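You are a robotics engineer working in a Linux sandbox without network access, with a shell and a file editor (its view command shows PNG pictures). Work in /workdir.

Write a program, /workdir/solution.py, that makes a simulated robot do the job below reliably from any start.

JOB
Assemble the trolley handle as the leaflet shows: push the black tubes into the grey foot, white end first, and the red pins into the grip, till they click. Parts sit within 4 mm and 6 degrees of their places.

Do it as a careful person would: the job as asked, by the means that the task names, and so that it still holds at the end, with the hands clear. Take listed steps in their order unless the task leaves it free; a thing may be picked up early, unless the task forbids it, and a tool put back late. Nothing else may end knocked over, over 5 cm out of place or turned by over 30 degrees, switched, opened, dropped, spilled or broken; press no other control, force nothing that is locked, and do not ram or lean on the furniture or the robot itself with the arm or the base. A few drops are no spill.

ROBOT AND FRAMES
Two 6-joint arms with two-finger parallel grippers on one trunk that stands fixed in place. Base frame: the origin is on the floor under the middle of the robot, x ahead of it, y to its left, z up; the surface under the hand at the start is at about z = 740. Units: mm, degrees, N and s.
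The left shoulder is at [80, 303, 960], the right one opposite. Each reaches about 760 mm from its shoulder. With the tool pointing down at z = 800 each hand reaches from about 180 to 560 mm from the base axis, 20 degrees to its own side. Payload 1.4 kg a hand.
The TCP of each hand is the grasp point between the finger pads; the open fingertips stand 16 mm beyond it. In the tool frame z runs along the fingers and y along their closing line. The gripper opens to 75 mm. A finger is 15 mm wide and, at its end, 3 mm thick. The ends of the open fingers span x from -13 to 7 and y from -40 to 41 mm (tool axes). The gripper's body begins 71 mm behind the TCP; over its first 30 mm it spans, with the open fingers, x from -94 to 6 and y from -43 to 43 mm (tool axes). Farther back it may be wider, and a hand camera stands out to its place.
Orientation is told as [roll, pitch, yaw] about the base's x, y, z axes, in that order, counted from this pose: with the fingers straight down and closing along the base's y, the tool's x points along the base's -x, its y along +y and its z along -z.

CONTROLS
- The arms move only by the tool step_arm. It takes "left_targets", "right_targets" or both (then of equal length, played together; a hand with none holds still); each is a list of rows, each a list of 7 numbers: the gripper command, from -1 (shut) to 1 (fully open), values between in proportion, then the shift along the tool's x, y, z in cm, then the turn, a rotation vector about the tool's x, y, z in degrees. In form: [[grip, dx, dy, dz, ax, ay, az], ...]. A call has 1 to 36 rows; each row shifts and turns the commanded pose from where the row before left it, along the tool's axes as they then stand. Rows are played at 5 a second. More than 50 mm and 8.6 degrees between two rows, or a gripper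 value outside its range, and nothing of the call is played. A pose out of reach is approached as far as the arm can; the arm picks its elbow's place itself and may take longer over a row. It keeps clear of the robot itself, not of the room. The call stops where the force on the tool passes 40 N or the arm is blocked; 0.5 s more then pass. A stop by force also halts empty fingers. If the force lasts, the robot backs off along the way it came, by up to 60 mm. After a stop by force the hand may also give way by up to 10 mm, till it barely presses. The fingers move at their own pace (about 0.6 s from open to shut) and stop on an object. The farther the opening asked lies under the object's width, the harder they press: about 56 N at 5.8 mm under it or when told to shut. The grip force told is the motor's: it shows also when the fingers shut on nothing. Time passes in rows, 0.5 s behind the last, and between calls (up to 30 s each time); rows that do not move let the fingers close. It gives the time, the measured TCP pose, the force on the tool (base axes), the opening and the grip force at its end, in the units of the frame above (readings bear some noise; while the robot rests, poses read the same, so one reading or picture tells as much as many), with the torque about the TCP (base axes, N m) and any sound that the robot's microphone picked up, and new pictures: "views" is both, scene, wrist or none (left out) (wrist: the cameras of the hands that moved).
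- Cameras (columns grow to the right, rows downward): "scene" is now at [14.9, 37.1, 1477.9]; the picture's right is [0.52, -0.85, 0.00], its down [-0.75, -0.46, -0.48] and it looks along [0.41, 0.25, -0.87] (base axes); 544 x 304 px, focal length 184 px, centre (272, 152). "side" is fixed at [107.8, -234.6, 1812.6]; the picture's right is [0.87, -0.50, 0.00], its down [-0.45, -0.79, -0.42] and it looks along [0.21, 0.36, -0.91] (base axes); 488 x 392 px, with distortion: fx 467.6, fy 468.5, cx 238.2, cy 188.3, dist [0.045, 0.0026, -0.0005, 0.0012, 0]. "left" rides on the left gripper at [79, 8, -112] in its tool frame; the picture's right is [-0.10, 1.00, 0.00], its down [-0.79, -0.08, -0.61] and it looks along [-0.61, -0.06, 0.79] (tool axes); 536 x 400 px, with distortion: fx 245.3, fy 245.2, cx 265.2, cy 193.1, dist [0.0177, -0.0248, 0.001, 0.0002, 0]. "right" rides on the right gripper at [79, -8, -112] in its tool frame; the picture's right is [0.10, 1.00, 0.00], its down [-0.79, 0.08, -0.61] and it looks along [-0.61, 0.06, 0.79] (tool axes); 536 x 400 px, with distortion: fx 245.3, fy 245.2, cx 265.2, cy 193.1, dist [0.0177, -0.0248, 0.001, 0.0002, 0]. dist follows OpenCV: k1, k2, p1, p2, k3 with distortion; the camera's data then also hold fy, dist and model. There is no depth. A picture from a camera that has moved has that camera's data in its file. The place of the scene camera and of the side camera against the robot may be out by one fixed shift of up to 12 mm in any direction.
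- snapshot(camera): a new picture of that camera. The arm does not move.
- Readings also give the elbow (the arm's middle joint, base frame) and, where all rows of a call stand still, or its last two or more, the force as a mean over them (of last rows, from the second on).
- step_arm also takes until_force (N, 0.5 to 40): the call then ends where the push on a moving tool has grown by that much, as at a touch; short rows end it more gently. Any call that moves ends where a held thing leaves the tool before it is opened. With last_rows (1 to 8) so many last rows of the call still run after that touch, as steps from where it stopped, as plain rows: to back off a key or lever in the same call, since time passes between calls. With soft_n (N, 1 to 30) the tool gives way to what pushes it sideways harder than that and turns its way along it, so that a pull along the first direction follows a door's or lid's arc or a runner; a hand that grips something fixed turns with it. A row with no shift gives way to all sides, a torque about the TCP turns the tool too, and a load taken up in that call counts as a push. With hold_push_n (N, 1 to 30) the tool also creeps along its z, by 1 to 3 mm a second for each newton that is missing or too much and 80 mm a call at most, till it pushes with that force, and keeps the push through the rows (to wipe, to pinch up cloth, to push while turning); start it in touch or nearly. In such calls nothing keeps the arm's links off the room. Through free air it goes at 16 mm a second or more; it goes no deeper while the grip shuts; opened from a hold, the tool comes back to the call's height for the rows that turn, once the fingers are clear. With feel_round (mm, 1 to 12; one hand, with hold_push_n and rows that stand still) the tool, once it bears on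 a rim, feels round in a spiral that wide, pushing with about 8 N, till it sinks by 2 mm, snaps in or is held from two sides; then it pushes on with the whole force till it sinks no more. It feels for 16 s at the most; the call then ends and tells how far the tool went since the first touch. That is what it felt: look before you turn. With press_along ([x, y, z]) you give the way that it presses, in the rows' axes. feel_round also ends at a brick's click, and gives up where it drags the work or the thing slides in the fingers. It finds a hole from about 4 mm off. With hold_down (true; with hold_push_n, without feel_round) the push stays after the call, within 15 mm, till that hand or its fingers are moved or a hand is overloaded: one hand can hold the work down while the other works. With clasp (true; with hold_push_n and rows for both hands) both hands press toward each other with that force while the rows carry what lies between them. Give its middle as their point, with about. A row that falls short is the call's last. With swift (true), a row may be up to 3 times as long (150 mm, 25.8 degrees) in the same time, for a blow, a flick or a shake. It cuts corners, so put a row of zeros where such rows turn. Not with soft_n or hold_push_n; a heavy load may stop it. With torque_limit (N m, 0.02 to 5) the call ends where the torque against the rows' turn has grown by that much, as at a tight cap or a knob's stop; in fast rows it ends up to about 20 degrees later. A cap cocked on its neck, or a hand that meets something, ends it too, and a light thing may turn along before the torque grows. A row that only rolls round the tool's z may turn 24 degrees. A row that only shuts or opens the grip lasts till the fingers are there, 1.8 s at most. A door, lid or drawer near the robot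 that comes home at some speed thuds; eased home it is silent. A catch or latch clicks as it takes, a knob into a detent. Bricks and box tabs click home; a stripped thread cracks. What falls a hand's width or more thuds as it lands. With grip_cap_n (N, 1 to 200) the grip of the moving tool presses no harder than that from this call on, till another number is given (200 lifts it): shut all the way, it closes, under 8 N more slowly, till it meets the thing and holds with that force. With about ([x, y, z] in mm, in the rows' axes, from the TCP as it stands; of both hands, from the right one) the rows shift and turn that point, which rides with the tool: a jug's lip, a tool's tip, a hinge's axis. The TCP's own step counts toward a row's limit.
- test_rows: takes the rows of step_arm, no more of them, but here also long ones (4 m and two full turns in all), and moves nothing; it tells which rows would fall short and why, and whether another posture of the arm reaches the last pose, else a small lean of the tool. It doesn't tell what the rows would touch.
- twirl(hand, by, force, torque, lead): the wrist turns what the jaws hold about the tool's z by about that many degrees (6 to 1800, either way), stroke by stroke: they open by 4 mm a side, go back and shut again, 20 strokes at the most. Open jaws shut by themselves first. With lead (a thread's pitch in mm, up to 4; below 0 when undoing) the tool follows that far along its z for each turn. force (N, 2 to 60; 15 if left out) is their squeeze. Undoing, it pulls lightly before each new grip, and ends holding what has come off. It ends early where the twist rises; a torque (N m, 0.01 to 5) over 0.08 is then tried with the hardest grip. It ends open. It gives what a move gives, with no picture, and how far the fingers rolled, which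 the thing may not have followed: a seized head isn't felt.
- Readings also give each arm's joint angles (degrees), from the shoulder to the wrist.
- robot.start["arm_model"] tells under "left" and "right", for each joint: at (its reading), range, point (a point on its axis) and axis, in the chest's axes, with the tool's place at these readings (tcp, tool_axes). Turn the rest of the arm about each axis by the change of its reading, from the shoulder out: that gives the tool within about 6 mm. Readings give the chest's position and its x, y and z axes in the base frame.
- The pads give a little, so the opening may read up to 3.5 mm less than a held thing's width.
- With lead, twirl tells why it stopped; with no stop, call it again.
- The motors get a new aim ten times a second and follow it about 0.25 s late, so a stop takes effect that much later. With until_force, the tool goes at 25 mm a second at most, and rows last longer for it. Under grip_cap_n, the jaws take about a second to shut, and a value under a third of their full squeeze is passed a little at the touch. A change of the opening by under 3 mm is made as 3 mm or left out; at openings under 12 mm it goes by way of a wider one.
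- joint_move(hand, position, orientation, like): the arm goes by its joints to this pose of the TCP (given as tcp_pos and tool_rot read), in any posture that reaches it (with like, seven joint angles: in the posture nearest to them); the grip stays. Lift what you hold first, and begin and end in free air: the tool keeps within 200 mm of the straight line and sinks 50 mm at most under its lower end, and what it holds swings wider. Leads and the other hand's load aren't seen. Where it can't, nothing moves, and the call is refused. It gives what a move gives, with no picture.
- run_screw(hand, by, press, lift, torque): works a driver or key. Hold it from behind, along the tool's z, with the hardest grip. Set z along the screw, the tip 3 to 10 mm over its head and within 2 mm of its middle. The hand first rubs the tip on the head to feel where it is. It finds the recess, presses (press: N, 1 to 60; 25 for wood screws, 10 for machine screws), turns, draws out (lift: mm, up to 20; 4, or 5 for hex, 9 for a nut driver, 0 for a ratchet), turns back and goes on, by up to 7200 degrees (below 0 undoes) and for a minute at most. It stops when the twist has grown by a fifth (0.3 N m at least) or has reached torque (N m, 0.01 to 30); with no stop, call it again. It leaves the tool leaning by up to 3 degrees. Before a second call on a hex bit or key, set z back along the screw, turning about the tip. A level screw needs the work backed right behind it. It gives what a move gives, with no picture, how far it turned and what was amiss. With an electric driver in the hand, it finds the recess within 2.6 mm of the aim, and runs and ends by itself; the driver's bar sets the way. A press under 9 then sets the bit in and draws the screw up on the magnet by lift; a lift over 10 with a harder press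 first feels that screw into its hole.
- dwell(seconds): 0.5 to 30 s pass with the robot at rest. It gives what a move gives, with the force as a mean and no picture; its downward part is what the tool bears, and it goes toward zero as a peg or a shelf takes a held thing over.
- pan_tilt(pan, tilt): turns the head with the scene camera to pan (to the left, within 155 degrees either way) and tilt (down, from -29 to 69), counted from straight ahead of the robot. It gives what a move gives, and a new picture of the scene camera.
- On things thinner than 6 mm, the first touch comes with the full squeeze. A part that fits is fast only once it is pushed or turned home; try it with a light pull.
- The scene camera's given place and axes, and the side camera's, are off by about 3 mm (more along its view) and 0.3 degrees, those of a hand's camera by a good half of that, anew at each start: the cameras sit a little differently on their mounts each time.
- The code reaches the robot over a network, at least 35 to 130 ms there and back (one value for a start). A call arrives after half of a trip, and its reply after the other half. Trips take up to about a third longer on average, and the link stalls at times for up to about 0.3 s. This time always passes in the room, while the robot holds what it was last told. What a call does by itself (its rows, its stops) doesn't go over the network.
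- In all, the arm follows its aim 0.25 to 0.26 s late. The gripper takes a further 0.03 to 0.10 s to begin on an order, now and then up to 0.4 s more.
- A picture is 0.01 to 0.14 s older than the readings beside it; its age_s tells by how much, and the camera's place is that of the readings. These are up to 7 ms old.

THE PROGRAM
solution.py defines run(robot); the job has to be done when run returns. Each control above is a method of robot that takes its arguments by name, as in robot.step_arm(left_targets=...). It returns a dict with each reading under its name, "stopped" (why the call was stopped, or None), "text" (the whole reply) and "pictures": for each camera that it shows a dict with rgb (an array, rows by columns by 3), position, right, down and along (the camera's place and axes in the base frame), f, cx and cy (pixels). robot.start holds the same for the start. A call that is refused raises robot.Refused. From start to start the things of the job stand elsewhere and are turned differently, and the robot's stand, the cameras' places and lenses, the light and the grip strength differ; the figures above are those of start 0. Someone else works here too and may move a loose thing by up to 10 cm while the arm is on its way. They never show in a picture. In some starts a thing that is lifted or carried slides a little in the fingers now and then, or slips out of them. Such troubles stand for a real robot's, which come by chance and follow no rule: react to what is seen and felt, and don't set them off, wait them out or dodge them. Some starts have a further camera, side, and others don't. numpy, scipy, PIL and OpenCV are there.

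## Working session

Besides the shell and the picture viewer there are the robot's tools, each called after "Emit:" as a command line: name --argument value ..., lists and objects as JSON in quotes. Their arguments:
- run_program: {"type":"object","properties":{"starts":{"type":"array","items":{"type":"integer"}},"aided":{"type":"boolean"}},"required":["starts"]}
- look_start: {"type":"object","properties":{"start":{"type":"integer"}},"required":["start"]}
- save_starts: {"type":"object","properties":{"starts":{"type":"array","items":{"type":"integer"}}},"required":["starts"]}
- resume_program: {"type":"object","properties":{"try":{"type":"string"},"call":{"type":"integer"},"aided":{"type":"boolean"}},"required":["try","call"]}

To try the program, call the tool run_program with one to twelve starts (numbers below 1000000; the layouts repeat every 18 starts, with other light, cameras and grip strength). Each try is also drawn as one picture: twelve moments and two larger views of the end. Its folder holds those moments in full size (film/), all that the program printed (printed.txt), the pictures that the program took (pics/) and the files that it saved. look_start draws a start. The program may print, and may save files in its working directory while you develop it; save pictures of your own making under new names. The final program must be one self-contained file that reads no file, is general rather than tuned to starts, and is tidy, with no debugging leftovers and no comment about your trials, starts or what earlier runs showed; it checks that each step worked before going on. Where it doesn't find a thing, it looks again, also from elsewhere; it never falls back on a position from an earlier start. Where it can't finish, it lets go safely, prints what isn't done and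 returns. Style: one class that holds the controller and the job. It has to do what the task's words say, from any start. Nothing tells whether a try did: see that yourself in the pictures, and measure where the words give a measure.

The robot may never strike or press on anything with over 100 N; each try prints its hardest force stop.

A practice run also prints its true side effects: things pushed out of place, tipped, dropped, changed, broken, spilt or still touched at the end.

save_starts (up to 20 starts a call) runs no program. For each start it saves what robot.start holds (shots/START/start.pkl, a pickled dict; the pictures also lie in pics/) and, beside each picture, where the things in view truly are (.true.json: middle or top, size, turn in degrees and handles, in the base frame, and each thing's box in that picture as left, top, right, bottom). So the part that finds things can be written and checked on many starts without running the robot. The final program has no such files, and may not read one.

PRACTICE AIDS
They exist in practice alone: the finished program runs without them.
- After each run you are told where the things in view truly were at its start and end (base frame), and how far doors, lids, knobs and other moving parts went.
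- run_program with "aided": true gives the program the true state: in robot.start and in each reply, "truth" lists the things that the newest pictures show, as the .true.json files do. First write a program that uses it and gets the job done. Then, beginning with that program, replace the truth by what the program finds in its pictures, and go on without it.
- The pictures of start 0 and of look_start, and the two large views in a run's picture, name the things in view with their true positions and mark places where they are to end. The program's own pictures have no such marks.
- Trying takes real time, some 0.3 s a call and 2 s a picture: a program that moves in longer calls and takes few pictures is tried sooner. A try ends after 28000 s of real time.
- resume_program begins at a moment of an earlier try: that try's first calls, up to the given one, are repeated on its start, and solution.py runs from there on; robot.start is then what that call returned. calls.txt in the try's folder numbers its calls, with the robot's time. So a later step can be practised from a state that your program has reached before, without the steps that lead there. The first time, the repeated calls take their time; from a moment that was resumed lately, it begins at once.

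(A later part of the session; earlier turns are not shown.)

```bash
cd /workdir && cat src/h_job.py
```

```text
    # ---- where to build

    def lane(self, kind, x, site):
        """The ground that a part covers on its way to its seat, with room for the fingers."""
        (y, depth), (_, half, back, front) = SEATS[kind], np.abs(np.array(self.shapes[kind].boxes)).max(0)
        return apply(site, block((x - half - 22, x + half + 22), (y - depth - back - 45, y + front), (-13, 13)))

    def joining_holds(self, name, deep=False):
        """How the right hand holds a part to put it on: tubes from behind, with the camera looking along them."""
        kind = kind_of(name)
        if kind in ('bezel', 'grip'):
            return self.holds(name, [place for place in PLACES[kind] if abs(place[0]) < 20], (0, 15, -15), (0,))
        if kind == 'pin':
            return self.holds(name, PLACES[kind][:1], (48,), (0,)) + self.holds(name, PLACES[kind][:1], (-35,), (180,))
        ys = (-90, -70, -45) if kind == 'outer' else (-118,) if deep else (15, -15, 45, -45)
        tilts = (20, 30, 10, 38) if deep and kind == 'inner' else (38, 30, 20, 10)
        holds = self.holds(name, [(0, y, 90, PLACES[kind][0][3]) for y in ys], tilts, (0,))
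        for number, hold in enumerate(holds):
            hold.cost = 2 * (number // 4) + number % 4
        return holds

    def stations(self):
        """Where the hands have to go during the assembly: for each step the hand, and the poses that would do in the foot's frame."""
        steps = [('left', [pointing(x, 3, 7)]) for x in (-30, 30)]
        for kind, x in STEPS:
            name, (y, depth) = next(name for name in PARTS if kind_of(name) == kind), SEATS[kind]
            if kind == 'pin':
                G = self.joining_holds(name)[-1].G
                steps.append(('right', [shift(0, SEATS['grip'][0], 0) @ pin_seat(x, 35, spin) @ G for spin in range(0, 360, 15)]))
                continue
            for gap, up, deep in [(0, 30, True), (depth + 25, 30, False)] + [(150, HOVER, True)] * (kind == 'inner'):
                steps.append(('right', [shift(x, y - gap, up) @ hold.G for hold in self.joining_holds(name, deep)[:3]]))
            if kind == 'outer':
                steps.append(('right', [shift(x, y, 15) @ G for G in self.pressing_holds(name)]))
        return [(hand, np.array(poses)) for hand, poses in steps]

    def choose_site(self):
        """The place for the foot from which both hands reach all that is to come, with little to clear away."""
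        sites = np.array([flat(x, y, TABLE + 13, yaw)
                          for x in range(300, 561, 15) for y in range(-45, 391, 15) for yaw in range(-45, 46, 5)])
        stations = [(hand, poses, self.spare(hand, sites[:, None] @ poses)) for hand, poses in self.stations()]
        spare = np.min([spares.max(1) for _, _, spares in stations], 0)
        points = np.array([(x, y, 0, 1) for x in range(-95, 96, 19) for y in range(-515, 46, 14)]).T
        cells = cell_of(np.swapaxes(sites @ points, 1, 2))
        room = self.open_ground(PARTS)[cells].min(1)
        cost = np.maximum(25 - spare, 0) / 4 + np.maximum(35 - room, 0) / 8 + np.maximum(370 - sites[:, 0, 3], 0) / 25
        cost += np.maximum(320 - (sites @ (-SOCKET, -245, 0, 1))[:, 0], 0) / 8
        cost += np.maximum(10 - room, 0) + np.maximum(8 - spare, 0) + 100 * ((spare < 4) | (room < 2))
        for name in PARTS[1:]:
            cost += grown(footprint(self.frames[name].shape, self.pose(name), np.zeros_like(self.table)), 6)[cells].max(1)
        world = self.surroundings(None, PARTS)
        for margin, k in product((12, 2), np.argsort(cost)[:(cost < 100).sum()]):
            if all(any(self.room(hand, T, 40, world) > margin for T in sites[k] @ poses[spares[k] > 4])
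                   for hand, poses, spares in stations):
                return sites[k]
        raise Trouble('no room to build the handle')

    def lying_in(self, area):
        body = faces_of([area])
        return [name for name in PARTS[1:]
                if self.loose(name) and distance_to(body, apply(self.pose(name), self.frames[name].shape.skin)).min() < 0]

    def put_aside(self, name, area):
        """Move a part out of an area and out of the whole working zone. Tells whether there was a way."""
        T = self.pose(name)
        near = flat(T[0, 3], T[1, 3], 0, yaw_of(self.site) if kind_of(name) != 'pin' else -45)
        spots = self.spots(name, near, [area, apply(self.site, block((-110, 110), (-530, 60), (-13, 13)))])
        soon = self.joining_holds(name) if kind_of(name) in ('inner', 'grip', 'pin') else ()
        return bool(soon) and self.relocate(name, spots, soon) or self.relocate(name, spots)

    def set_free(self, name):
        """Improve the lie of a part that no hand can take: drag it, or take its nearest neighbour away. Tells whether there was a way."""
        points = apply(self.pose(name), self.frames[name].shape.skin)
        area = block(*zip(points.min(0) - 120, points.max(0) + 120))
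        others = sorted(set(self.lying_in(area)) - {name},
                        key=lambda other: distance_to(self.frames[other].shape.bulk, apply(inv(self.pose(other)), points)).min())
        return self.drag(name) or any(self.put_aside(other, area) for other in others)

    def make_room(self, area, but=None):
        for name in self.lying_in(area):
            if name != but and not self.put_aside(name, area):
                self.set_free(name)
                raise Trouble('cannot move the %s out of the way' % name)

    def place_foot(self):
        self.site = self.choose_site()
        self.make_room(apply(self.site, block((-110, 110), (-45, 60), (-13, 13))))
        if not self.relocate('foot', self.site[None]):
            self.set_free('foot')
            raise Trouble('cannot bring the foot to its place')

    def least_spare(self, sites):
        """For each of some poses of the foot, what the hands' joints have to spare at the worst step."""
        return np.min([self.spare(hand, sites[:, None] @ poses).max(1) for hand, poses in self.stations()], 0)

    def strayed(self):
        """Whether the foot is far off its site, or just far enough to put a step out of reach."""
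        T, points = self.pose('foot'), [(0, 0, 0), (0, -150, 0)]
        return np.linalg.norm(apply(T, points) - apply(self.site, points), axis=1).max() > 30 or self.least_spare(T[None])[0] < 3.5

    def bring_back(self):
        """Return the work to its site, or to a handier one close by: the bare foot is carried, a longer piece is slid."""
        if self.loose('foot'):
            return self.place_foot()
        sites = np.array([shift(x, y) @ self.site @ turn('z', yaw) for x, y, yaw in product((0, -6, 6), (0, -6, 6), (0, -1.5, 1.5))])
        self.site = sites[np.minimum(self.least_spare(sites), 20).argmax()]
        points = np.vstack([apply(self.pose(name, 'foot'), self.frames[name].shape.skin) for name in self.members('foot')])
        points = np.vstack([points, apply(inv(self.site) @ self.pose('foot'), points)])
        self.make_room(apply(self.site, block(*zip(points.min(0) - 10, points.max(0) + 10))))
        self.park('right')
        self.grasp('left', 'foot', self.holds('foot', PLACES['foot'][:3], (0, 12, -12), (0,)))
        self.move('left', self.tool_for('left', 'foot', shift(0, 0, 1) @ self.site), 4)
        self.release('left')
        self.look('left', self.members('foot'))

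    def fetch(self, name, holds, staging):
        """Get a part into the right hand, by way of a place on the table where it cannot be taken as it lies."""
        keep_out = [apply(self.site, block((-85, 85), (-330, 20), (-13, 13)))] * (kind_of(name) == 'pin')
        for tries in range(5 if holds else 0):
            if self.best_hold('right', holds, self.pose(name), self.surroundings(None, [name])):
                self.park('left')
                self.grasp('right', name, holds)
                self.lift('right', name)
                return
            keep_out += [apply(self.pose(name), block((-15, 15), (-15, 15), [0]))] * (tries > 1)
            spots = self.spots(name, staging, keep_out)
            if not (self.relocate(name, spots, holds) or self.relocate(name, spots) or self.set_free(name)):
                break
        self.frames[name].missed = self.reply['clock']
        raise Trouble('cannot get the %s into the right hand' % name)

    # ---- pushing parts together

    def seat(self, name, x, gap=0.0):
        """Where a part is to end on the line at x, or a gap short of that."""
        if kind_of(name) == 'pin':
            return self.pose('grip') @ pin_seat(x, gap, self.frames[name].spin)
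        return self.pose('foot') @ shift(x, SEATS[kind_of(name)][0] - gap, 0)

    def nose(self, name):
        """The point, in a part's frame, that enters first."""
        return np.array([0, np.array(self.frames[name].shape.boxes)[:, 3].max(), 0])

    def offset(self, name, x):
        """Where a part's nose is against its seat: across, how far it has still to go, and up."""
        return (apply(inv(self.seat(name, x)) @ self.pose(name), self.nose(name)) - self.nose(name)) * (1, -1, 1)

    def brace(self, force):
        """The wrench with which the left hand holds the foot down."""
        anchor = self.frames['left'].anchor
        return wrench(anchor, anchor[:3, 3] + 3 * self.pose('foot')[:3, 1], (0, 0, -force))

    def steady(self, x):
        """Take hold of the foot with the left hand, near the line of the push, and press it level to the table."""
        if self.holder('foot') != 'left':
            holds = self.holds('foot', [(x * share, 2.85, 0, 34.3) for share in (0.46, 0.3, 0)], (0, 12, -12), (0,))
            self.grasp('left', 'foot', [NS(**{**vars(hold), 'cost': abs(hold.G[0, 3] - x) / 5 + hold.cost}) for hold in holds])
            if self.strayed():
                raise Trouble('the foot has left its site')
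            T = self.pose('foot')
            anchor = self.frames['left'].anchor = self.tool_for('left', 'foot', flat(T[0, 3], T[1, 3], TABLE + 13, yaw_of(T)))
            self.follow({'left': [anchor] * 7}, {'left': np.outer([0.2, 0.4, 0.6, 0.8, 1, 1, 1], self.brace(HOLD_DOWN))})
            self.loosen('foot', [0.3, 0.3, 1, 0.6, 0.6, 0.2])
            self.rest_on_table('foot')

    def watch(self, name):
        """Look at the work with the cameras of the hands that are on it."""
        if not self.gripped('right'):
            raise Trouble('the %s slipped out' % name)
        hands = HANDS[::-1]
        self.step({hand: [[self.grip[hand]] + [0.0] * 6] for hand in hands}, views='wrist')
        self.loosen('foot', [0.2, 0.2, 0.2, 0.1, 0.1, 0.1])
        self.rest_on_table('foot')
        for slack in (0.1 if kind_of(name) == 'pin' else 0.4, 3, 7):
            self.slacken(name, slack, slack)
            for hand in hands:
                self.study(hand, self.members('foot') + [name])
            if self.frames[name].missed < self.reply['clock'] or self.frames[name].seen == self.reply['clock']:
                break

    def aim(self, name, x, gap, aside):
        """Bring the part in the right hand in line with its seat, but for a small offset across and up."""
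        for _ in range(4):
            self.watch(name)
            goal = self.seat(name, x, gap) @ shift(aside[0], 0, aside[1])
            corners = self.nose(name) + block((-SOCKET, SOCKET) if x == 0 else [0], [0], [0])
            error = np.linalg.norm((apply(inv(goal) @ self.pose(name), corners) - corners) * (1, 0.3, 1), axis=1).max()
            if error < 0.9:
                break
            T = self.tool_for('right', name, goal)
            self.move('right', T, 4)
            self.settle('right', T, apply(self.pose(name, 'right'), self.nose(name)), 0.8)
        if min(error, np.linalg.norm(self.offset(name, x)[::2] - aside)) > 4.5:
            raise Trouble('the %s does not come into line' % name)

    def press(self, T, line, stroke, force, skew=(0, 0)):
        """Lead the right hand on from T along the y of a line; its push rises and eases off, and the left hand bears against it."""
        point, way, push = line[:3, 3], line[:3, 1], line[:3, :3] @ (skew[0], 1, skew[1])
        rise = np.linspace(0, 1, int(np.clip(max(abs(stroke), force) / 3, 4, 22)) + 1)[1:]
        forces = force * np.r_[rise, 1, 1, 1, np.linspace(1, 0, 2 + int(force / 4))[1:]]
        ways = {'right': [shift(*way * stroke * min((k + 1) / len(rise), 1)) @ T for k in range(len(forces))]}
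        pushes = {'right': [wrench(T, point, force * push) for T, force in zip(ways['right'], forces)]}
        if self.holder('foot') == 'left':
            anchor = self.frames['left'].anchor
            ways['left'] = [anchor] * len(forces)
            pushes['left'] = [wrench(anchor, point, -0.6 * force * way) + self.brace(HOLD_DOWN + 0.4 * force) for force in forces]
        self.follow(ways, pushes)

    def shove(self, name, x, gap, force, aside=(0, 0)):
        """Lead the held part along its line to a gap from its seat. Gives how far it went."""
        start = self.offset(name, x)[1]
        line = self.seat(name, x, start) @ shift(aside[0], 0, aside[1])
        self.press(self.tool_for('right', name, line), line, start - gap, force)
        self.slacken(name, *((0.1, 0.5) if kind_of(name) == 'pin' else (0.3, 1.2)))
        return start - self.offset(name, x)[1]

    def engage(self, name, x):
        """Find the mouth with the part's nose and enter it.

        A tube is aimed high, since the soft wrist dips it at a touch; the bezel and the grip glide in on the table.
        """
        depth, high = SEATS[kind_of(name)][1], dict(outer=1.5, inner=0.8, pin=0).get(kind_of(name), 3)
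        firm, least = (4, 5.5) if kind_of(name) == 'pin' else (0.8, 8.5)
        for across, up in ((0, 0), (0, 0), (0, 1.5), (1.5, 0), (-1.5, 0), (0, -1.5), (1.5, 1.5), (-1.5, 1.5), (1.5, -1.5), (-1.5, -1.5)):
            self.aim(name, x, depth + 4, (across, high + up * (x != 0)))
            for way_in, force in ((3, 0), (8, 0.3), (14, firm)):
                height = up - 2 if x == 0 else (up + high) * (force == 0)
                self.shove(name, x, depth - way_in, force, (across, height))
                if self.offset(name, x)[1] > depth - way_in + 5.5:
                    break
            self.watch(name)
            offset = self.offset(name, x)
            if offset[1] < depth - least and np.abs(offset[::2]).max() < 3:
                self.frames[name].line, self.frames['right'].burden, self.snapped = x, None, False
                return
            self.shove(name, x, depth + 6, 0)
        raise Trouble('the %s does not find its way in' % name)

    def slide(self, name, x, goal):
        """Push an entered part on to about a gap from its seat, no harder than it takes."""
        force = 1.5
        while self.offset(name, x)[1] > goal + 5:
            if force > 17:
                raise Trouble('the %s sticks' % name)
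            step = min(self.offset(name, x)[1] - goal, 45)
            if self.shove(name, x, self.offset(name, x)[1] - step, force) < step / 2:
                force += 3
                self.watch(name)

    def push_home(self, name, x):
        """Press a part that has no latch till it goes no farther."""
        for force in (4, 7, 9, 11):
            if self.shove(name, x, min(self.offset(name, x)[1] - 2, 0), force) < 1 and force > 4:
                break

    def pressing_holds(self, name):
        """Where the shut fingertips go to press: into a black tube's open end, or onto a pin's head."""
        if kind_of(name) == 'pin':
            return [shift(0, -15.5, 0) @ turn('y', spin) @ turn('x', -90) @ turn('y', -tilt) @ shift(-5 * (tilt > 0), 0, -16)
                    for tilt in (0, 12, 22, 32) for spin in range(0, 360, 30)]
        return [pointing(0, -110, 0, 90 + swing, tilt) @ turn('z', roll) @ shift(0, 0, -16)
                for tilt in (55, 50, 45) for swing, roll in ((0, 90), (-12, 85), (-24, 80))]

    def snap_home(self, name, x):
        """Press a black tube or a pin from behind till it snaps in: harder each time, and against any drift of the fingertips."""
        thing, world = self.frames[name], self.surroundings('right', [name])
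        ways = [(min(self.spare('right', self.pose(name) @ G), 20) - number / 10, G) for number, G in enumerate(self.pressing_holds(name))
                if self.room('right', self.seat(name, x) @ G, 0, world) > 4]
        self.set_jaws('right', 0)
        for spare, G in sorted(ways, key=lambda way: -way[0])[:9]:
            behind = shift(0, 0, 12) @ self.pose(name) @ shift(0, -25, 0) @ G
            route = spare > 2 and self.way_to('right', behind)
            if route:
                break
        else:
            self.make_room(apply(self.seat(name, x), block((-50, 130), (-260, -115), (-13, 13))))
            raise Trouble('no way to press the %s' % name)
        self.travel('right', behind, route)
        skew = np.array([0, -0.07 * (kind_of(name) == 'outer')])
        for force in np.add((18, 23, 27, 31) if kind_of(name) == 'outer' else (13, 18, 24, 30), thing.stiff):
            for gap in (14, 11, 0):
                if self.look('right', self.members(name)).clock == thing.missed:
                    raise Trouble('the %s is not where it was' % name)
                T = self.pose(name) @ shift(0, -gap, 0) @ G
                self.move('right', T, 5)
                if gap:
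                    self.settle('right', T, (0, 0, 16))
            line = shift(*apply(T, (0, 0, 16)) - self.seat(name, x)[:3, 3]) @ self.seat(name, x)
            try:
                self.press(T, line, max(self.offset(name, x)[1], 2), force, skew)
            finally:
                if self.snapped:
                    self.mount(name, self.seat(name, x), [0.2, 0.3, 0.2, 0.1, 0.1, 0.1])
                    thing.home = True
            skew -= np.clip(apply(inv(line) @ self.pose('right'), (0, 0, 16))[::2] / 80, -0.08, 0.08)
            self.move('right', self.pose(name) @ shift(0, -16, 0) @ G, 5)
            if self.snapped:
                return self.move('right', shift(0, 0, 30) @ self.pose('right'))
            self.loosen(name, [0, 2, 0, 0, 0, 0])
        thing.stiff = min(thing.stiff + 2.5, 5)
        raise Trouble('the %s does not snap in' % name)

    def doubt_work(self):
        """Allow for the joined parts having given a little, so that the next pictures can set them right."""
        for name in self.members('foot'):
            if self.frames[name].line is not None:
                self.loosen(name, [0.4, 1.2, 0.2, 0.1, 0.1, 0.6 if self.frames[name].line == 0 else 0.1])

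    def review(self, name):
        """Look how far an entered part is from its seat, on its worse side. One that is not on its line counts as loose again."""
        thing = self.frames[name]
        for yaw, doubt in ((45, 3), (0, 8), (80, 15)):
            self.loosen(name, [0, doubt, 0, 0, 0, doubt / 4 * (thing.line == 0)])
            rear = apply(self.pose(name), (0, np.array(thing.shape.boxes)[:, 2].min() + 15, 0))
            view = self.peek('right', rear, yaw, 190, self.members(name))
            if view and thing.seen == view.clock:
                return self.offset(name, thing.line)[1] + SOCKET * abs(self.pose(name, 'foot')[1, 0]) * (thing.line == 0)
            self.doubt_work()
        self.attach(name, None)
        thing.line, thing.home, thing.dropped, thing.missed = None, False, True, self.reply['clock']
        raise Trouble('the %s is not on its line' % name)

    def reaching(self, name, x, start, end, deep=False):
        """The holds with which the right hand can lead a part from one gap to another, at a cost where they barely can."""
        way = np.array([shift(0, 0, up) @ self.seat(name, x, gap) for gap, up in ((start, 25 * (not deep)), (end, 0), (end, HOVER))])
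        holds = self.joining_holds(name, deep)
        for hold in holds:
            hold.spare = self.spare('right', way @ hold.G)
            hold.cost += max(20 - hold.spare.min(), 0) / 2
        return [hold for hold in holds if hold.spare[:2].min() > 3]

    def enter(self, name, x):
        """Bring a tube, the bezel or the grip, and start it on its way."""
        kind, (y, depth) = kind_of(name), SEATS[kind_of(name)]
        self.make_room(self.lane(kind, x, self.pose('foot')), name)
        self.fetch(name, self.reaching(name, x, depth + 20, depth - 30), self.seat(name, x, depth + 30))
        self.travel('right', self.tool_for('right', name, shift(0, 0, 25) @ self.seat(name, x, depth + (55 if kind == 'outer' else 20))))
        self.check_hold('right', name)
        self.steady(x)
        self.move('right', self.tool_for('right', name, shift(0, 0, 4) @ self.seat(name, x, depth + 15)))
        self.engage(name, x)
        self.slide(name, x, self.frames['right'].hold.G[1, 3] + y - SEATS['bezel'][0] + 60 if kind == 'inner' else 2)

    def best_spin(self, name, x, G):
        """How a pin held at G is best turned about its axis on its way into a hole: a rating, negative if no turn will do, and the turn."""
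        world, ways = self.surroundings(None, [name]), [(-1, 0)]
        for spin in range(0, 360, 10):
            tools = self.pose('grip') @ np.array([pin_seat(x, gap, spin) for gap in (8, 30, 55)]) @ G
            spare = self.spare('right', tools).min()
            if spare > 3:
                room = min(self.room('right', T, 13, world) for T in tools)
                ways.append((min(spare, 30) / 5 + min(room, 8) - 100 * (room < 2), spin))
        return max(ways)

    def enter_pin(self, name, x):
        """Stand a pin in its hole in the grip, deep enough to pass the silver tube's wall. The left camera watches its tip."""
        thing, T, holds = self.frames[name], self.pose(name), self.joining_holds(name)
        for hold in holds:
            hold.cost = 14 - self.best_spin(name, x, hold.G)[0]
        self.fetch(name, [hold for hold in holds if hold.cost < 14], flat(T[0, 3], T[1, 3], 0, -70))
        rating, thing.spin = self.best_spin(name, x, self.pose('right', name))
        if rating < 0:
            raise Trouble('no way to stand the %s in its hole' % name)
        self.travel('right', self.tool_for('right', name, self.seat(name, x, 55)))
        self.check_hold('right', name)
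        self.move('right', self.tool_for('right', name, self.seat(name, x, 32)), 6)
        self.set_jaws('left', 0)
        self.loosen(name, [0.3, 0.3, 0.3, 2, 0, 2], shift(0, -10, 0))
        self.doubt_work()
        for distance in (190, 230, 280):
            if self.peek('left', self.seat(name, x, 5)[:3, 3], -40, distance, self.members('foot') + [name], 40, 35):
                break
        self.engage(name, x)
        self.slide(name, x, 6)
        self.doubt_work()

    def join(self, name, x):
        """Put a part in its place and see that it is home. One that has no latch is pushed again unless it clearly is."""
        thing, kind = self.frames[name], kind_of(name)
        latches = kind in ('outer', 'pin')
        if thing.line is None:
            (self.enter_pin if kind == 'pin' else self.enter)(name, x)
            if x != 0:
                self.release('right')
        else:
            gap = self.review(name)
            if (thing.home and gap < 2.5) if latches else -3 < gap < 1:
                return
        if kind == 'pin':
            self.park('left')
            return self.snap_home(name, x)
        self.steady(x)
        if latches:
            self.snap_home(name, x)
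        else:
            if self.holder(name) != 'right':
                self.grasp('right', name, self.reaching(name, x, 0, 0, True))
                self.slide(name, x, 8)
            self.push_home(name, x)
            self.release('right')
        self.release('left')
        if not latches and self.review(name) > (3 if kind == 'grip' else 4):
            raise Trouble('the %s is not home' % name)
```

```bash
cd /workdir && cat src/g_plan.py
```

```text
    # ---- finding things

    def overview(self, names):
        """Look over the whole table with the head, the free hands out of the way."""
        for hand in HANDS:
            if not self.load_of(hand):
                self.park(hand)
        self.take(self.call('pan_tilt', pan=0, tilt=58))
        self.read_scene(names)

    def peek(self, hand, point, yaw=0.0, distance=230.0, first=(), lean=0.0, margin=20.0):
        """Bring a hand's camera over a point and study the picture."""
        world, plate, eye = self.surroundings(hand), faces_of([BASE_PLATE]), self.pose(hand + ' eye', hand)[:3, 3]
        angles = sorted(product(range(-135, 136, 15), (0, -20, 20, 40, 55)), key=lambda v: abs(v[0] - yaw) + 2 * abs(v[1] - lean))
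        poses = (pointing(*point, swing, tilt) @ shift(*-eye - distance * np.array([-0.36, 0, 0.93])) for swing, tilt in angles)
        poses = (T for T in poses if T[2, 3] > TABLE + 60 and not ray_hits(plate, apply(T, eye), point[None], 1, 20)[0])
        free = (T for T in poses if self.spare(hand, T) > 8 and self.room(hand, T, self.frames[hand].width, world) > margin)
        for T in islice(free, 5):
            way = self.way_to(hand, T)
            if way:
                self.travel(hand, T, way)
                view = self.look(hand, first)
                if any(self.frames[name].seen == view.clock for name in self.known()):
                    self.note_mat(view)
                    self.note_gaps()
                return view
        return None

    def nearer_hand(self, point):
        free = [hand for hand in HANDS if not self.load_of(hand)]
        hand = max(free, key=lambda hand: SIDE[hand] * (point[1] - 100))
        self.make_way(hand)
        if self.frames[hand].width > 5:
            self.set_jaws(hand, 0)
        return hand

    def doubtful(self, names=THINGS):
        return [name for name in names if self.frames[name].seen <= self.frames[name].missed and self.frames[name].parent is None]

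    def survey(self):
        """Find all things, and learn both arms' errors from several views of them."""
        self.overview(THINGS)
        for number, name in enumerate(sorted(self.known(), key=lambda name: (self.pose(name)[1, 3] < 100, THINGS.index(name)))):
            point = self.pose(name)[:3, 3]
            hand = self.nearer_hand(point)
            self.peek(hand, point, (0, 50, -50, -85)[number % 4] * SIDE[hand], 300 if kind_of(name) != 'pin' and number % 4 == 0 else 230)
        self.search(self.doubtful())

    def search(self, names):
        """Seek lost things: where they were, from the head, and then all over the table. What shows up aside gets a closer look."""
        spots = [self.pose(name)[:3, 3] for name in names if self.frames[name].T is not None]
        spots += [None] + [np.array([x, y, TABLE]) for x in (195, 385, 575) for y in (450, 270, 90, -90, -270, -450)]
        while spots and self.doubtful(names):
            spot, lost = spots.pop(0), self.doubtful(names)
            if spot is None:
                for name in lost:
                    self.put(name, None, None, np.zeros(6))
                self.overview(lost)
                spots = [self.pose(name)[:3, 3] for name in lost if self.frames[name].T is not None] + spots
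                continue
            view = self.peek(self.nearer_hand(spot), spot, distance=280)
            for name in self.doubtful(names) if view else []:
                if self.refind(view, name):
                    body, back = self.frames[name].shape.bulk, inv(self.pose(name))
                    self.fixtures = [solid for solid in self.fixtures if distance_to(body, apply(back, [solid.mean(0)]))[0] > 35]
                    self.note_gaps()
            for point in [self.pose(name)[:3, 3] for name in lost if name not in self.doubtful(names)]:
                if np.linalg.norm(point - spot) > 60:
                    self.peek(self.nearer_hand(point), point, distance=280)
        lost = [name for name in self.doubtful(names) if name in PARTS]
        if lost:
            raise Trouble('cannot find ' + ', '.join(lost))

    # ---- taking and laying down

    def holds(self, name, places=None, tilts=(0, 15, -15, 30, -30, 40), sides=(0, 180), leans=(0,)):
        """Ways to hold a part. G is the TCP in its frame once gripped; the hand, which may lean, comes by `over` and `near` to `at`."""
        shape, found = self.frames[name].shape, []
        for (x, y, yaw, width), tilt, side in product(places or PLACES[kind_of(name)], tilts, sides):
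            reach = shape.rest * (0.93 if shape.colour == 'red' else 2 / 3) - 5.5 * abs(np.sin(np.radians(tilt)))
            G = pointing(x, y, 0, yaw + side, tilt) @ shift(0, 0, reach / np.cos(np.radians(tilt)) - 15.5)
            if min(distance_to(shape.bulk, self.fingers(G @ shift(error), width + 2)).min() for error in (-4, 4)) > 0:
                for lean in leans:
                    askew = shift(0, 0, abs(lean) / 6) @ turn('y', lean)
                    near, over = shift(0, 0, 2 * shape.rest + 4), shift(2 * lean, 0, HOVER - 1.2 * abs(lean))
                    cost = (np.hypot(x, y) / 25 + 4 * (abs(x) == SOCKET and yaw == 0) + abs(tilt) / 10 + (tilt < 0) + abs(lean)
                            + 6 * (shape.colour == 'red' and yaw == 0))
                    found.append(NS(G=G, at=askew @ G, near=askew @ near @ G, over=askew @ over @ G,
                                    width=width, across=int(yaw == 0), cost=cost))
        return found

    def mishaps(self, T):
        """How often the present step has failed with the tool about here."""
        return sum(np.abs(to_twist(inv(P) @ T)).max() < 12 for P in self.failed_grasps)

    def rate(self, hand, hold, T, world):
        """What speaks against holding a part that lies at T in this way, and how far the jaws may open there."""
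        poses = T @ np.array([hold.at, hold.near, hold.over])
        spare = self.spare(hand, poses).min()
        mishaps = self.mishaps(poses[0])
        for gap in (11, 7, 4) if spare > 2 and mishaps < 2 else ():
            room = min(self.room(hand, P, hold.width + 2 * gap, world) for P in poses)
            if room > (6 if gap > 4 else 1.5):
                return (11 - gap) + max(8 - room, 0) + max(15 - spare, 0) / 2 + 7 * mishaps, hold.width + 2 * gap
        return np.inf, 0

    def clear_of_body(self, hand, hold, T):
        """Whether the robot lets a hand come down to a hold near its own trunk, with something to spare."""
        over, ready = T @ hold.over, ready_pose(hand, TABLE + 120)
        if over[0, 3] > NEAR_BODY:
            return True
        self.make_way(hand)
        if abs(self.frames[hand].width - NARROW) > 4:
            self.set_jaws(hand, NARROW)
        down = [shift(-5) @ T @ (A + share * (B - A)) for A, B in ((hold.over, hold.near), (hold.near, hold.at))
                for share in (0, 0.33, 0.67, 1)]
        there = glide(hand, self.pose(hand), ready, 90) + glide(hand, ready, shift(NEAR_BODY - over[0, 3]) @ over, 90)
        return self.allowed(hand, there + down)

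    def ranked(self, hand, holds, T, world):
        """The holds that will do for a part at T, the best first."""
        queue, holds = [], sorted(holds, key=lambda hold: -hold.cost)
        while queue or holds:
            if holds and (not queue or holds[-1].cost < queue[0].total):
                hold = holds.pop()
                cost, opening = self.rate(hand, hold, T, world)
                if opening:
                    insort(queue, NS(**{**vars(hold), 'total': hold.cost + cost, 'opening': opening}), key=lambda hold: hold.total)
            else:
                yield queue.pop(0)

    def best_hold(self, hand, holds, T, world):
        return next((hold for hold in islice(self.ranked(hand, holds, T, world), 12) if self.clear_of_body(hand, hold, T)), None)

    def change(self, name, before):
        """The farthest that any point of a thing has gone since it was thought to be at a pose."""
        points = self.frames[name].shape.skin
        return np.linalg.norm(apply(self.pose(name), points) - apply(before, points), axis=1).max()

    def grasp(self, hand, name, holds):
        """Close a hand on a part in the best of some ways, looking before each step. A way that fails is shunned."""
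        for _ in range(4):
            before = self.pose(name)
            hold = self.best_hold(hand, holds, before, self.surroundings(hand, [name]))
            if hold is None:
                break
            try:
                if self.come_over(hand, name, hold):
                    return self.close_on(hand, name, hold)
            except Trouble:
                self.failed_grasps.append(before @ hold.at)
                raise
        raise Trouble('no way to take the %s' % name)

    def come_over(self, hand, name, hold):
        """Open a hand over a part, and tell whether the hold still suits it as it is seen from there."""
        before = self.pose(name)
        if (before @ hold.over)[0, 3] > NEAR_BODY:
            self.grip[hand] = 1.0
        self.travel(hand, before @ hold.over)
        if self.look(hand, self.members(name)).clock > self.frames[name].seen:
            raise Trouble('the %s is not where it was' % name)
        return self.change(name, before) < 10 and self.rate(hand, hold, self.pose(name), self.surroundings(hand, [name]))[1] > 0

    def close_on(self, hand, name, hold):
        thing = self.frames[name]
        self.grip[hand] = hold.opening / 37.5 - 1
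        T = self.pose(name) @ hold.near
        self.move(hand, T)
        self.settle(hand, T, tolerance=2)
        before = self.pose(name)
        if self.look(hand, self.members(name)).clock > thing.seen or self.change(name, before) > 8:
            raise Trouble('the %s has moved' % name)
        T = self.pose(name) @ hold.at
        self.move(hand, T, 6)
        self.settle(hand, T, tolerance=1.6)
        if self.reply[hand + '_ft_force'][2] > 7:
            self.move(hand, shift(0, 0, 1) @ self.pose(hand))
        self.frames[hand].hold = hold
        self.set_jaws(hand, 0)
        if not -4.5 < self.frames[hand].width - hold.width < 4:
            thing.missed = self.reply['clock']
            raise Trouble('the jaws did not close on the %s' % name)
        thing.T, thing.dropped = thing.T @ hold.at @ inv(hold.G), False
        self.attach(name, hand)
        sigma = np.full(6, FREE)
        sigma[[hold.across, 4 - hold.across, 5]] = 0.3, 0.5, 0.3
        self.loosen(name, np.where(sigma < FREE, [2, 2, 0, 1, 1, 1.5], [0.5, 0.5, 0.5, 0.3, 0.3, 0.3]))
        self.constrain(name, hand, inv(hold.G), sigma)

    def lift(self, hand, name):
        arm = self.frames[hand]
        arm.burden = self.pose(name, hand)[:3, 3]
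        self.move(hand, self.pose(hand) @ inv(arm.hold.at) @ (0.15 * arm.hold.at + 0.85 * arm.hold.over), 12)
        self.check_hold(hand, name)

    def check_hold(self, hand, name, insist=True):
        """See that a carried part is still between the fingers, and where."""
        for slack in (2.5, 7):
            if not self.gripped(hand):
                raise Trouble('the %s slipped out' % name)
            self.slacken(name, slack, slack)
            if self.look(hand, [name]).clock == self.frames[name].seen:
                return
        if insist:
            raise Trouble('the %s has shifted in the fingers' % name)

    def gripped(self, hand):
        return self.frames[hand].width > self.frames[hand].hold.width - 4.5

    def tool_for(self, hand, name, T):
        """Where the tool has to be for the part that it holds to be at T."""
        return T @ inv(self.pose(name, hand))

    def release(self, hand):
        """Open a hand a little, leave what it held to the table, and go up."""
        arm = self.frames[hand]
        arm.burden = None
        self.follow({hand: [self.pose(hand)] * 3})
        if self.grip[hand] == -1 and arm.width > 3:
            self.set_jaws(hand, max(arm.width + 8, min(arm.hold.opening, arm.hold.width + 14)))
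        for name in self.load_of(hand):
            if self.root(name) == name and self.frames[name].line is not None:
                self.leave_in_line(name)
            elif self.root(name) == name:
                self.attach(name, None)
                self.loosen(name, [1, 1, 3, 1.5, 1.5, 0.6])
                self.rest_on_table(name)
                if kind_of(name) == 'pin':
                    self.lay(name, self.pose(name), 4, 20)
        self.move(hand, shift(0, 0, HOVER) @ self.pose(hand))

    def leave_in_line(self, name):
        """Of an entered part only the depth is open; a tube droops by its play."""
        x = self.frames[name].line
        gap = max(self.offset(name, x)[1], 0)
        play = dict(outer=0.8, inner=gap / 300).get(kind_of(name), 0)
        sigma = [0.3 + play, 4 if kind_of(name) in ('inner', 'pin') else 1.5, 0.3 + play, 0.15 + play / 2, 0.3, 0.15 + play / 2]
        self.mount(name, self.seat(name, x, gap) @ shift(0, 0, -2 * play) @ turn('x', play), sigma)

    def rest_on_table(self, name):
        """A thing lies flat; the foot tips forward onto its tubes' ends while neither a hand nor the bezel holds them up."""
        T, kinds = self.pose(name), [kind_of(member) for member in self.members(name)]
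        sag = 1.15 * (kinds[-1] == 'outer' and name == 'foot' and not self.holder(name))
        T = flat(T[0, 3], T[1, 3], TABLE + self.frames[name].shape.rest + sag / 3, yaw_of(T)) @ turn('x', sag)
        self.constrain(name, None, T, [FREE, FREE, 0.15, 0.15, 0.2, FREE])

    def shift_part(self, hand, name, hold, T):
        """Carry a part to a place on the table."""
        self.make_way(hand)
        self.grasp(hand, name, [hold])
        self.lift(hand, name)
        self.lay_down(hand, name, T)

    def lay_down(self, hand, name, T):
        self.travel(hand, self.tool_for(hand, name, shift(0, 0, HOVER - 10) @ T))
        self.check_hold(hand, name, insist=False)
        self.move(hand, self.tool_for(hand, name, shift(0, 0, 6) @ T))
        self.settle(hand, self.tool_for(hand, name, shift(0, 0, 6) @ T), tolerance=2)
        self.move(hand, self.tool_for(hand, name, shift(0, 0, -2) @ T), 3)
        self.release(hand)
        self.look(hand, [name])

    def let_go(self, hand):
        """Empty a hand without harm, whatever it was doing, and raise it."""
        arm = self.frames[hand]
        name = next((self.root(name) for name in self.load_of(hand)), None)
        if name and not self.gripped(hand) and self.frames[name].line is None:
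            T = self.pose(name)
            self.attach(name, None)
            self.lay(name, T, 8, 6)
            self.frames[name].missed, self.frames[name].dropped, arm.burden = self.reply['clock'], True, None
        elif name and arm.burden is not None:
            self.make_way(hand)
            T, world = self.pose(name), self.surroundings(hand, [name])
            spots = self.spots(name, flat(T[0, 3], T[1, 3], 0, yaw_of(T)), ())
            for spot in spots[self.spare(hand, spots @ arm.hold.G) > 5][:200]:
                if self.room(hand, spot @ arm.hold.G, arm.width + 14, world) > 4:
                    return self.lay_down(hand, name, spot)
        if self.pose(hand)[2, 3] < TABLE + 70:
            self.release(hand)

    # ---- making room

    def open_ground(self, but, keep_out=()):
        """For each cell of the table, how far it is from the table's edge, from ground not yet seen and from anything on it."""
        free = self.table & (self.mat | self.surveyed)
        for solid in [*self.fixtures, *self.gaps, *keep_out]:
            cv2.fillConvexPoly(free, cv2.convexHull(np.stack(cell_of(solid)[::-1], -1).astype(np.int32)), 0)
        for name in self.known():
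            if name not in but:
                footprint(self.frames[name].shape, self.pose(name), free, value=0)
        return cv2.distanceTransform(free, cv2.DIST_L2, 5) * CELL

    def spots(self, name, near, keep_out):
        """Free places for a part on the table, by how little they differ from a wanted pose."""
        shape, ground = self.frames[name].shape, self.open_ground([name], keep_out)
        steps = np.array([(x, y) for x in range(-450, 451, 25) for y in range(-750, 751, 25)])
        middles, poses, costs = apply(near, np.c_[steps, np.zeros(len(steps))])[:, :2], [], []
        far = np.min([np.linalg.norm(middles - arm_base(hand)[:2, 3], axis=1) for hand in HANDS], 0)
        for swing in (0, 15, -15, 30, -30, 50, -50, 70, -70, 90, -90, 120, -120, 150, -150, 180):
            T = flat(0, 0, TABLE + shape.rest, yaw_of(near) + swing)
            room = ground[cell_of(middles[:, None] + apply(T, shape.skin[shape.skin[:, 2] > 0])[:, :2])].min(1)
            for k in np.flatnonzero((room > 16) & (middles[:, 0] > 235)):
                poses.append(shift(*middles[k]) @ T)
                costs.append(np.hypot(*steps[k]) / 50 + abs(swing) / 12 + max(36 - room[k], 0) / 4 + max(far[k] - 470, 0) / 10)
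        return np.array(poses).reshape(-1, 4, 4)[np.argsort(costs)]

    def relocate(self, name, spots, next_holds=()):
        """Move a part to the first of some spots that a free hand can serve and, if asked, the right hand can take it from."""
        world, now = self.surroundings(None, [name]), self.pose(name)
        holds = self.holds(name, leans=LEANS.get(kind_of(name), (0,)) if now[0, 3] < 270 else (0,))
        lies = [np.eye(4)] + [TIPPED] * (kind_of(name) == 'pin')
        if next_holds and len(spots):
            spots = spots[self.spare('right', spots[:, None] @ np.array([hold.over for hold in next_holds])).max(1) > 8]
        picks, sample = [], spots[::len(spots) // 1500 + 1]
        for hand in HANDS if len(spots) else ():
            within = [hold for hold in holds if not self.load_of(hand) and self.spare(hand, sample @ hold.G).max() > 5]
            clear = (hold for hold in islice(self.ranked(hand, within, now, world), 150) if self.clear_of_body(hand, hold, now))
            picks += [(hold.total, hand, hold, self.spare(hand, spots @ hold.G) > 5) for hold in islice(clear, 24)]
        picks.sort(key=lambda pick: pick[0])
        handy = lru_cache(None)(lambda k: all(any(self.ranked('right', next_holds, spots[k] @ lie, world)) for lie in lies))
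        options = sorted((total + 2 * np.log(1 + k), k, i) for i, (total, _, _, reached) in enumerate(picks)
                         for k in np.flatnonzero(reached)[:400 if next_holds else 60])
        for _, k, i in islice((option for option in options if not next_holds or handy(option[1])), 400):
            hand, hold = picks[i][1:3]
            upright = NS(at=hold.G, near=shift(0, 0, HOVER / 2) @ hold.G, over=shift(0, 0, HOVER) @ hold.G, width=hold.width)
            if self.rate(hand, upright, spots[k], world)[0] < 8 and self.clear_of_body(hand, upright, spots[k]):
                if not next_holds or all(self.best_hold('right', next_holds, spots[k] @ lie, world) for lie in lies):
                    self.shift_part(hand, name, hold, spots[k])
                    return True
        return False

    def drag(self, name):
        """Draw a part that no hand can take toward one of them, with the shut fingertips on its top. Tells whether there was a way."""
        thing, T, world, ground = self.frames[name], self.pose(name), self.surroundings(None, [name]), self.open_ground([name])
        body, options = apply(T, thing.shape.skin), []
        tops = np.reshape([(x, y, thing.shape.rest) for x, y in TOPS[kind_of(name)]], (-1, 3))
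        for hand, point, swing in product([hand for hand in HANDS if not self.load_of(hand)], apply(T, tops), (0, 25, -25, 50, -50)):
            toward = turn('z', swing)[:3, :2] @ (ready_pose(hand, 0)[:2, 3] - point[:2])
            toward /= np.linalg.norm(toward)
            lengths = takewhile(lambda length: distance_to(world, body + length * toward).min() > 4, range(20, 121, 20))
            length = max((length for length in lengths if ground[cell_of(body + length * toward)].min() > 6), default=0)
            if length > 20 and toward @ (point - T[:3, 3]) > -15:
                for yaw, tilt, roll in product(range(-180, 180, 30), (15, 25, 35, 45, 55), (0, 90, -90, 180)):
                    start = pointing(*point, yaw, tilt) @ turn('z', roll) @ shift(0, 0, -16)
                    poses = np.array([shift(0, 0, 25) @ start, start, shift(*length * toward) @ start])
                    spare, cramped = self.spare(hand, poses).min(), max(290 - apply(start, (-44, 0, -100))[0], 0)
                    if spare > 8:
                        options.append(((abs(swing) + tilt - length) / 5 + cramped / 2 + max(25 - spare, 0), hand, poses, length * toward))
        options.sort(key=lambda option: option[0])
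        free = (option for option in options
                if not self.mishaps(option[2][1]) and all(self.room(option[1], P, 0, world) > 8 for P in option[2]))
        for _, hand, (over, start, end), way in islice(free, 30):
            self.make_way(hand)
            self.set_jaws(hand, 0)
            route = self.way_to(hand, over)
            if route and self.allowed(hand, sum(route, []) + [shift(-4) @ start, end]):
                self.failed_grasps.append(start)
                self.travel(hand, over, route)
                self.look(hand, [name])
                error = min(apply(self.pose(name), tops) - apply(start, (0, 0, 16)), key=np.linalg.norm)
                if np.linalg.norm(error) > 20:
                    raise Trouble('the %s has moved' % name)
                start = shift(*error) @ start
                self.move(hand, shift(0, 0, 4) @ start, 5)
                self.settle(hand, shift(0, 0, 4) @ start, (0, 0, 16), 2)
                thing.missed = self.reply['clock']
                poses = [shift(*way * share) @ start for share in np.r_[0, 0, 0, np.linspace(0, 1, 16), 1, 1]]
                forces = np.r_[2, 4, np.full(17, 5), 2, 0]
                self.follow({hand: poses}, {hand: [wrench(P, apply(P, (0, 0, 16)), (0, 0, -force)) for P, force in zip(poses, forces)]})
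                self.move(hand, shift(0, 0, 30) @ self.pose(hand))
                thing.T, thing.missed = shift(*way / 2) @ thing.T, self.reply['clock']
                self.search([name])
                return True
        return False
```

```bash
cd /workdir && ls runs/050_start231 runs/050_start231/film && ls runs/050_start231/pics | sed -n '1,5p' && ls runs/050_start231/pics | wc -l && sed -n '950,1030p' runs/050_start231/calls.txt | cut -c1-200
```

```text
runs/050_start231:
calls.txt
ck_0outer.pkl
ck_1outer.pkl
ck_2bezel.pkl
ck_3inner.pkl
ck_4inner.pkl
ck_5grip.pkl
ck_6pin.pkl
ck_end.pkl
ck_foot.pkl
ck_survey.pkl
film
film.png
log.pkl
notes.txt
pics
printed.txt
solution.py

runs/050_start231/film:
00_0s.png
01_72s.png
02_152s.png
03_364s.png
04_629s.png
05_863s.png
06_1186s.png
07_1627s.png
08_1914s.png
09_2250s.png
10_2458s.png
11_2629s.png
000_left.json
000_left.png
000_right.json
000_right.png
000_scene.json
876
950 1478.9 s step_arm
951 1480.0 s step_arm
952 1481.0 s step_arm
953 1482.0 s step_arm
954 1483.0 s step_arm
955 1485.2 s step_arm
956 1487.4 s step_arm
957 1489.9 s step_arm
958 1490.7 s step_arm
959 1495.3 s step_arm
960 1496.2 s step_arm
961 1498.9 s step_arm
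962 1499.9 s step_arm
963 1500.9 s step_arm
964 1502.0 s step_arm
965 1503.0 s step_arm
966 1503.8 s step_arm
967 1506.1 s step_arm
968 1507.1 s step_arm
969 1508.2 s step_arm
970 1509.2 s step_arm
971 1510.2 s step_arm
972 1511.0 s step_arm
973 1513.4 s step_arm
974 1514.4 s step_arm
975 1515.2 s step_arm
976 1518.3 s step_arm
977 1520.6 s step_arm
978 1523.0 s step_arm
979 1523.8 s step_arm
980 1526.0 s step_arm
981 1527.2 s step_arm
982 1529.6 s step_arm
983 1529.8 s test_rows
984 1534.4 s step_arm
985 1535.8 s step_arm
986 1535.9 s test_rows
987 1541.0 s step_arm
988 1541.8 s step_arm
989 1544.8 s step_arm
990 1545.6 s step_arm
991 1547.3 s step_arm
992 1548.2 s step_arm
993 1550.3 s step_arm
994 1553.1 s step_arm
995 1554.8 s step_arm
996 1555.6 s step_arm
997 1557.5 s step_arm
998 1559.9 s step_arm
999 1560.1 s test_rows
1000 1564.4 s step_arm
1001 1564.5 s test_rows
1002 1569.2 s step_arm
1003 1570.0 s step_arm
1004 1573.3 s step_arm
1005 1574.3 s step_arm
1006 1575.3 s step_arm
1007 1576.1 s step_arm
1008 1579.6 s step_arm
1009 1581.3 s step_arm
1010 1587.2 s step_arm
1011 1592.8 s step_arm
1012 1598.4 s step_arm
1013 1599.6 s step_arm
1014 1600.8 s step_arm
1015 1603.3 s step_arm
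1016 1604.1 s step_arm
1017 1605.6 s test_rows
1018 1611.2 s step_arm
1019 1612.0 s step_arm
1020 1613.1 s test_rows
1021 1618.8 s step_arm
1022 1620.0 s step_arm
1023 1620.1 s test_rows
1024 1622.8 s step_arm
1025 1623.6 s step_arm
1026 1624.3 s test_rows
1027 1626.9 s step_arm
1028 1627.7 s step_arm
1029 1628.7 s test_rows
1030 1631.6 s step_arm
```

```bash
cd /workdir && cat dev/common.py && ls dev
```

```text
import pickle,glob,time,sys,os
os.environ['OMP_NUM_THREADS']='1'
SRC=''.join(open(f).read() for f in sorted(glob.glob('/workdir/src/*.py')))+open('/workdir/dev/harness.py').read()
open('/workdir/tmp/SRC.py','w').write(SRC)
exec(compile(SRC,'/workdir/tmp/SRC.py','exec'))
def truth_parts(truth):
    out=[]
    for t in truth:
        k=KIND.get(t['name'])
        if k:
            T=flat(t['centre'][0],t['centre'][1],t['centre'][2],t['yaw']+dict(grip=90,block=90,pin=90).get(k,0))
            if k=='grip': T=T@shift(0,1.5,0)
            out.append((k,T))
    return out
def survey_log(s): return pickle.load(open(glob.glob(f'/workdir/runs/00[89]_start{s}/log.pkl')[0],'rb'))
def all_truth(L):
    d={}
    for l in L:
        for t in l.get('truth',[]): d[(t['name'],round(t['centre'][0]/8),round(t['centre'][1]/8))]=t
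    return truth_parts(d.values())
def compare(a,tr,show=True):
    pairs=[]
    for n in a.known():
        T=a.pose(n); c=[TT for k,TT in tr if k==kind_of(n)]
        if c: pairs.append((n,T,min(c,key=lambda TT:np.linalg.norm(TT[:2,3]-T[:2,3]))))
    good=[p for p in pairs if a.frames[p[0]].seen>=0] or pairs
    A=np.array([p[1][:2,3] for p in good]);B=np.array([p[2][:2,3] for p in good]); ca,cb=A.mean(0),B.mean(0)
    z=((B-cb)@[1,1j]*np.conj((A-ca)@[1,1j])).sum(); G=flat(*cb,0,np.degrees(np.angle(z)))@shift(*-ca,0)
    o=f'gauge {(cb-ca).round(0)} {np.degrees(np.angle(z)):.1f} |'
    for n,T,TT in pairs:
        e=to_twist(inv(TT)@G@T); yw=wrap(yaw_of(G@T)-yaw_of(TT),180 if kind_of(n) in('inner','block') else 360)
        o+=f" {n[:2]}{'' if a.frames[n].seen>=0 else '?'}{'!' if a.frames[n].missed>a.frames[n].seen else ''} {np.linalg.norm(e[:2]):.1f}/{yw:.0f}"
    return o+' missing '+str([n for n in THINGS if n not in a.known()])*(len(a.known())<10)
def overlay(a,view,scale=2,gamma=0.7,names=None):
    im=cv2.resize((255*(view.rgb[...,::-1]/255)**gamma).astype(np.uint8),None,fx=scale,fy=scale,interpolation=cv2.INTER_CUBIC)
    for n in names or a.known():
        sh=a.frames[n].shape; sh.outline=getattr(sh,'outline',sh.body)
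        e=visible_edges(view,sh,inv(a.camera(view))@a.pose(n),a.in_the_way(view,[n]))
        if e is None: continue
        ok=a.frames[n].seen==view.clock
        for u,b in zip(e.pixel,e.border): cv2.circle(im,tuple((((u+0.5)*scale-0.5)*8).astype(int)),5,((0,255,255) if b else (0,160,0)) if ok else (0,0,255),-1,cv2.LINE_AA,3)
    return im[::-1,::-1] if view.hand else im
def load(run,tag='end',cls=None):
    d=glob.glob(f'/workdir/runs/{run}*')[0] if not run.startswith('/') else run
    n,st=pickle.load(open(f'{d}/ck_{tag}.pkl','rb')); L=pickle.load(open(f'{d}/log.pkl','rb'))
    r=[l[3] for l in L if l[0]<=n and 'clock' in l[3]][-1]; r=dict(r,pictures={})
    a=(cls or Assembler)(NS(start=r)); restore(a,st); a.reply=r; a.log=L
    return a
class Done(BaseException): pass
class Replay:
    """plays back the logged replies of a run, with its pictures"""
    Refused=Exception
    def __init__(s,run,stop=10**9):
        from PIL import Image
        s.d=glob.glob(f'/workdir/runs/{run}')[0]; s.L=pickle.load(open(f'{s.d}/log.pkl','rb')); s.i=0; s.stop=stop; s.n=s.L[0][0]; s.files={}
        for cam in ('left','right','scene','side'):
            idx=[i for i,l in enumerate(s.L) if cam in l[3].get('pictures',{})]; fs=sorted(glob.glob(f'{s.d}/pics/*_{cam}.png'),key=lambda f:int(f.split('/')[-1].split('_')[0]))
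            for i,f in zip(idx[::-1],fs[::-1]): s.files[i,cam]=f
        s.start=s.get(0)
    def get(s,i):
        r=s.L[i][3]
        return {**r,'pictures':{c:{**p,'rgb':cv2.imread(s.files[i,c])[...,::-1].copy()} for c,p in r.get('pictures',{}).items() if (i,c) in s.files}}
    def __getattr__(s,name):
        def call(**kw):
            s.i+=1
            if s.i>=len(s.L) or s.L[s.i][0]>s.stop: raise Done()
            if s.L[s.i][1]!=name: print('replay diverged at',s.L[s.i][0],name,s.L[s.i][1]); raise Done()
            s.n=s.L[s.i][0]
            return s.get(s.i)
        return call
def replay(run,stop=10**9,hook=None):
    """run that try's own solution.py on its logged replies; hook(ns) may patch it first. Gives the namespace, with the controller as A"""
    R=Replay(run,stop); ns={}; src=open(f'{R.d}/solution.py').read(); exec(compile(src,f'{R.d}/solution.py','exec'),ns)
    init=ns['Assembler'].__init__
    def keep(a,robot): ns['A']=a; init(a,robot)
    ns['Assembler'].__init__=keep; ns['checkpoint']=lambda *a:None; ns['R']=R
    if hook: hook(ns)
    cwd=os.getcwd(); os.makedirs('/tmp/rp',exist_ok=True); os.chdir('/tmp/rp')
    try: ns['run'](R)
    except Done: pass
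    os.chdir(cwd); return ns
base0.py
bundle.py
calls.py
collect_tests.py
common.py
endcheck.py
fit_body.py
fitdev.py
fiterr.py
fitkin.py
fric.py
geo.py
harness.py
lib.py
lint.py
main_bak.py
mkck.py
mock.py
mock_all.py
mot0.py
parts_fit.py
plan_map.py
scene_check.py
shapes.py
sheet.py
stops.py
stress.py
sub.py
vis.py
whole.py
```

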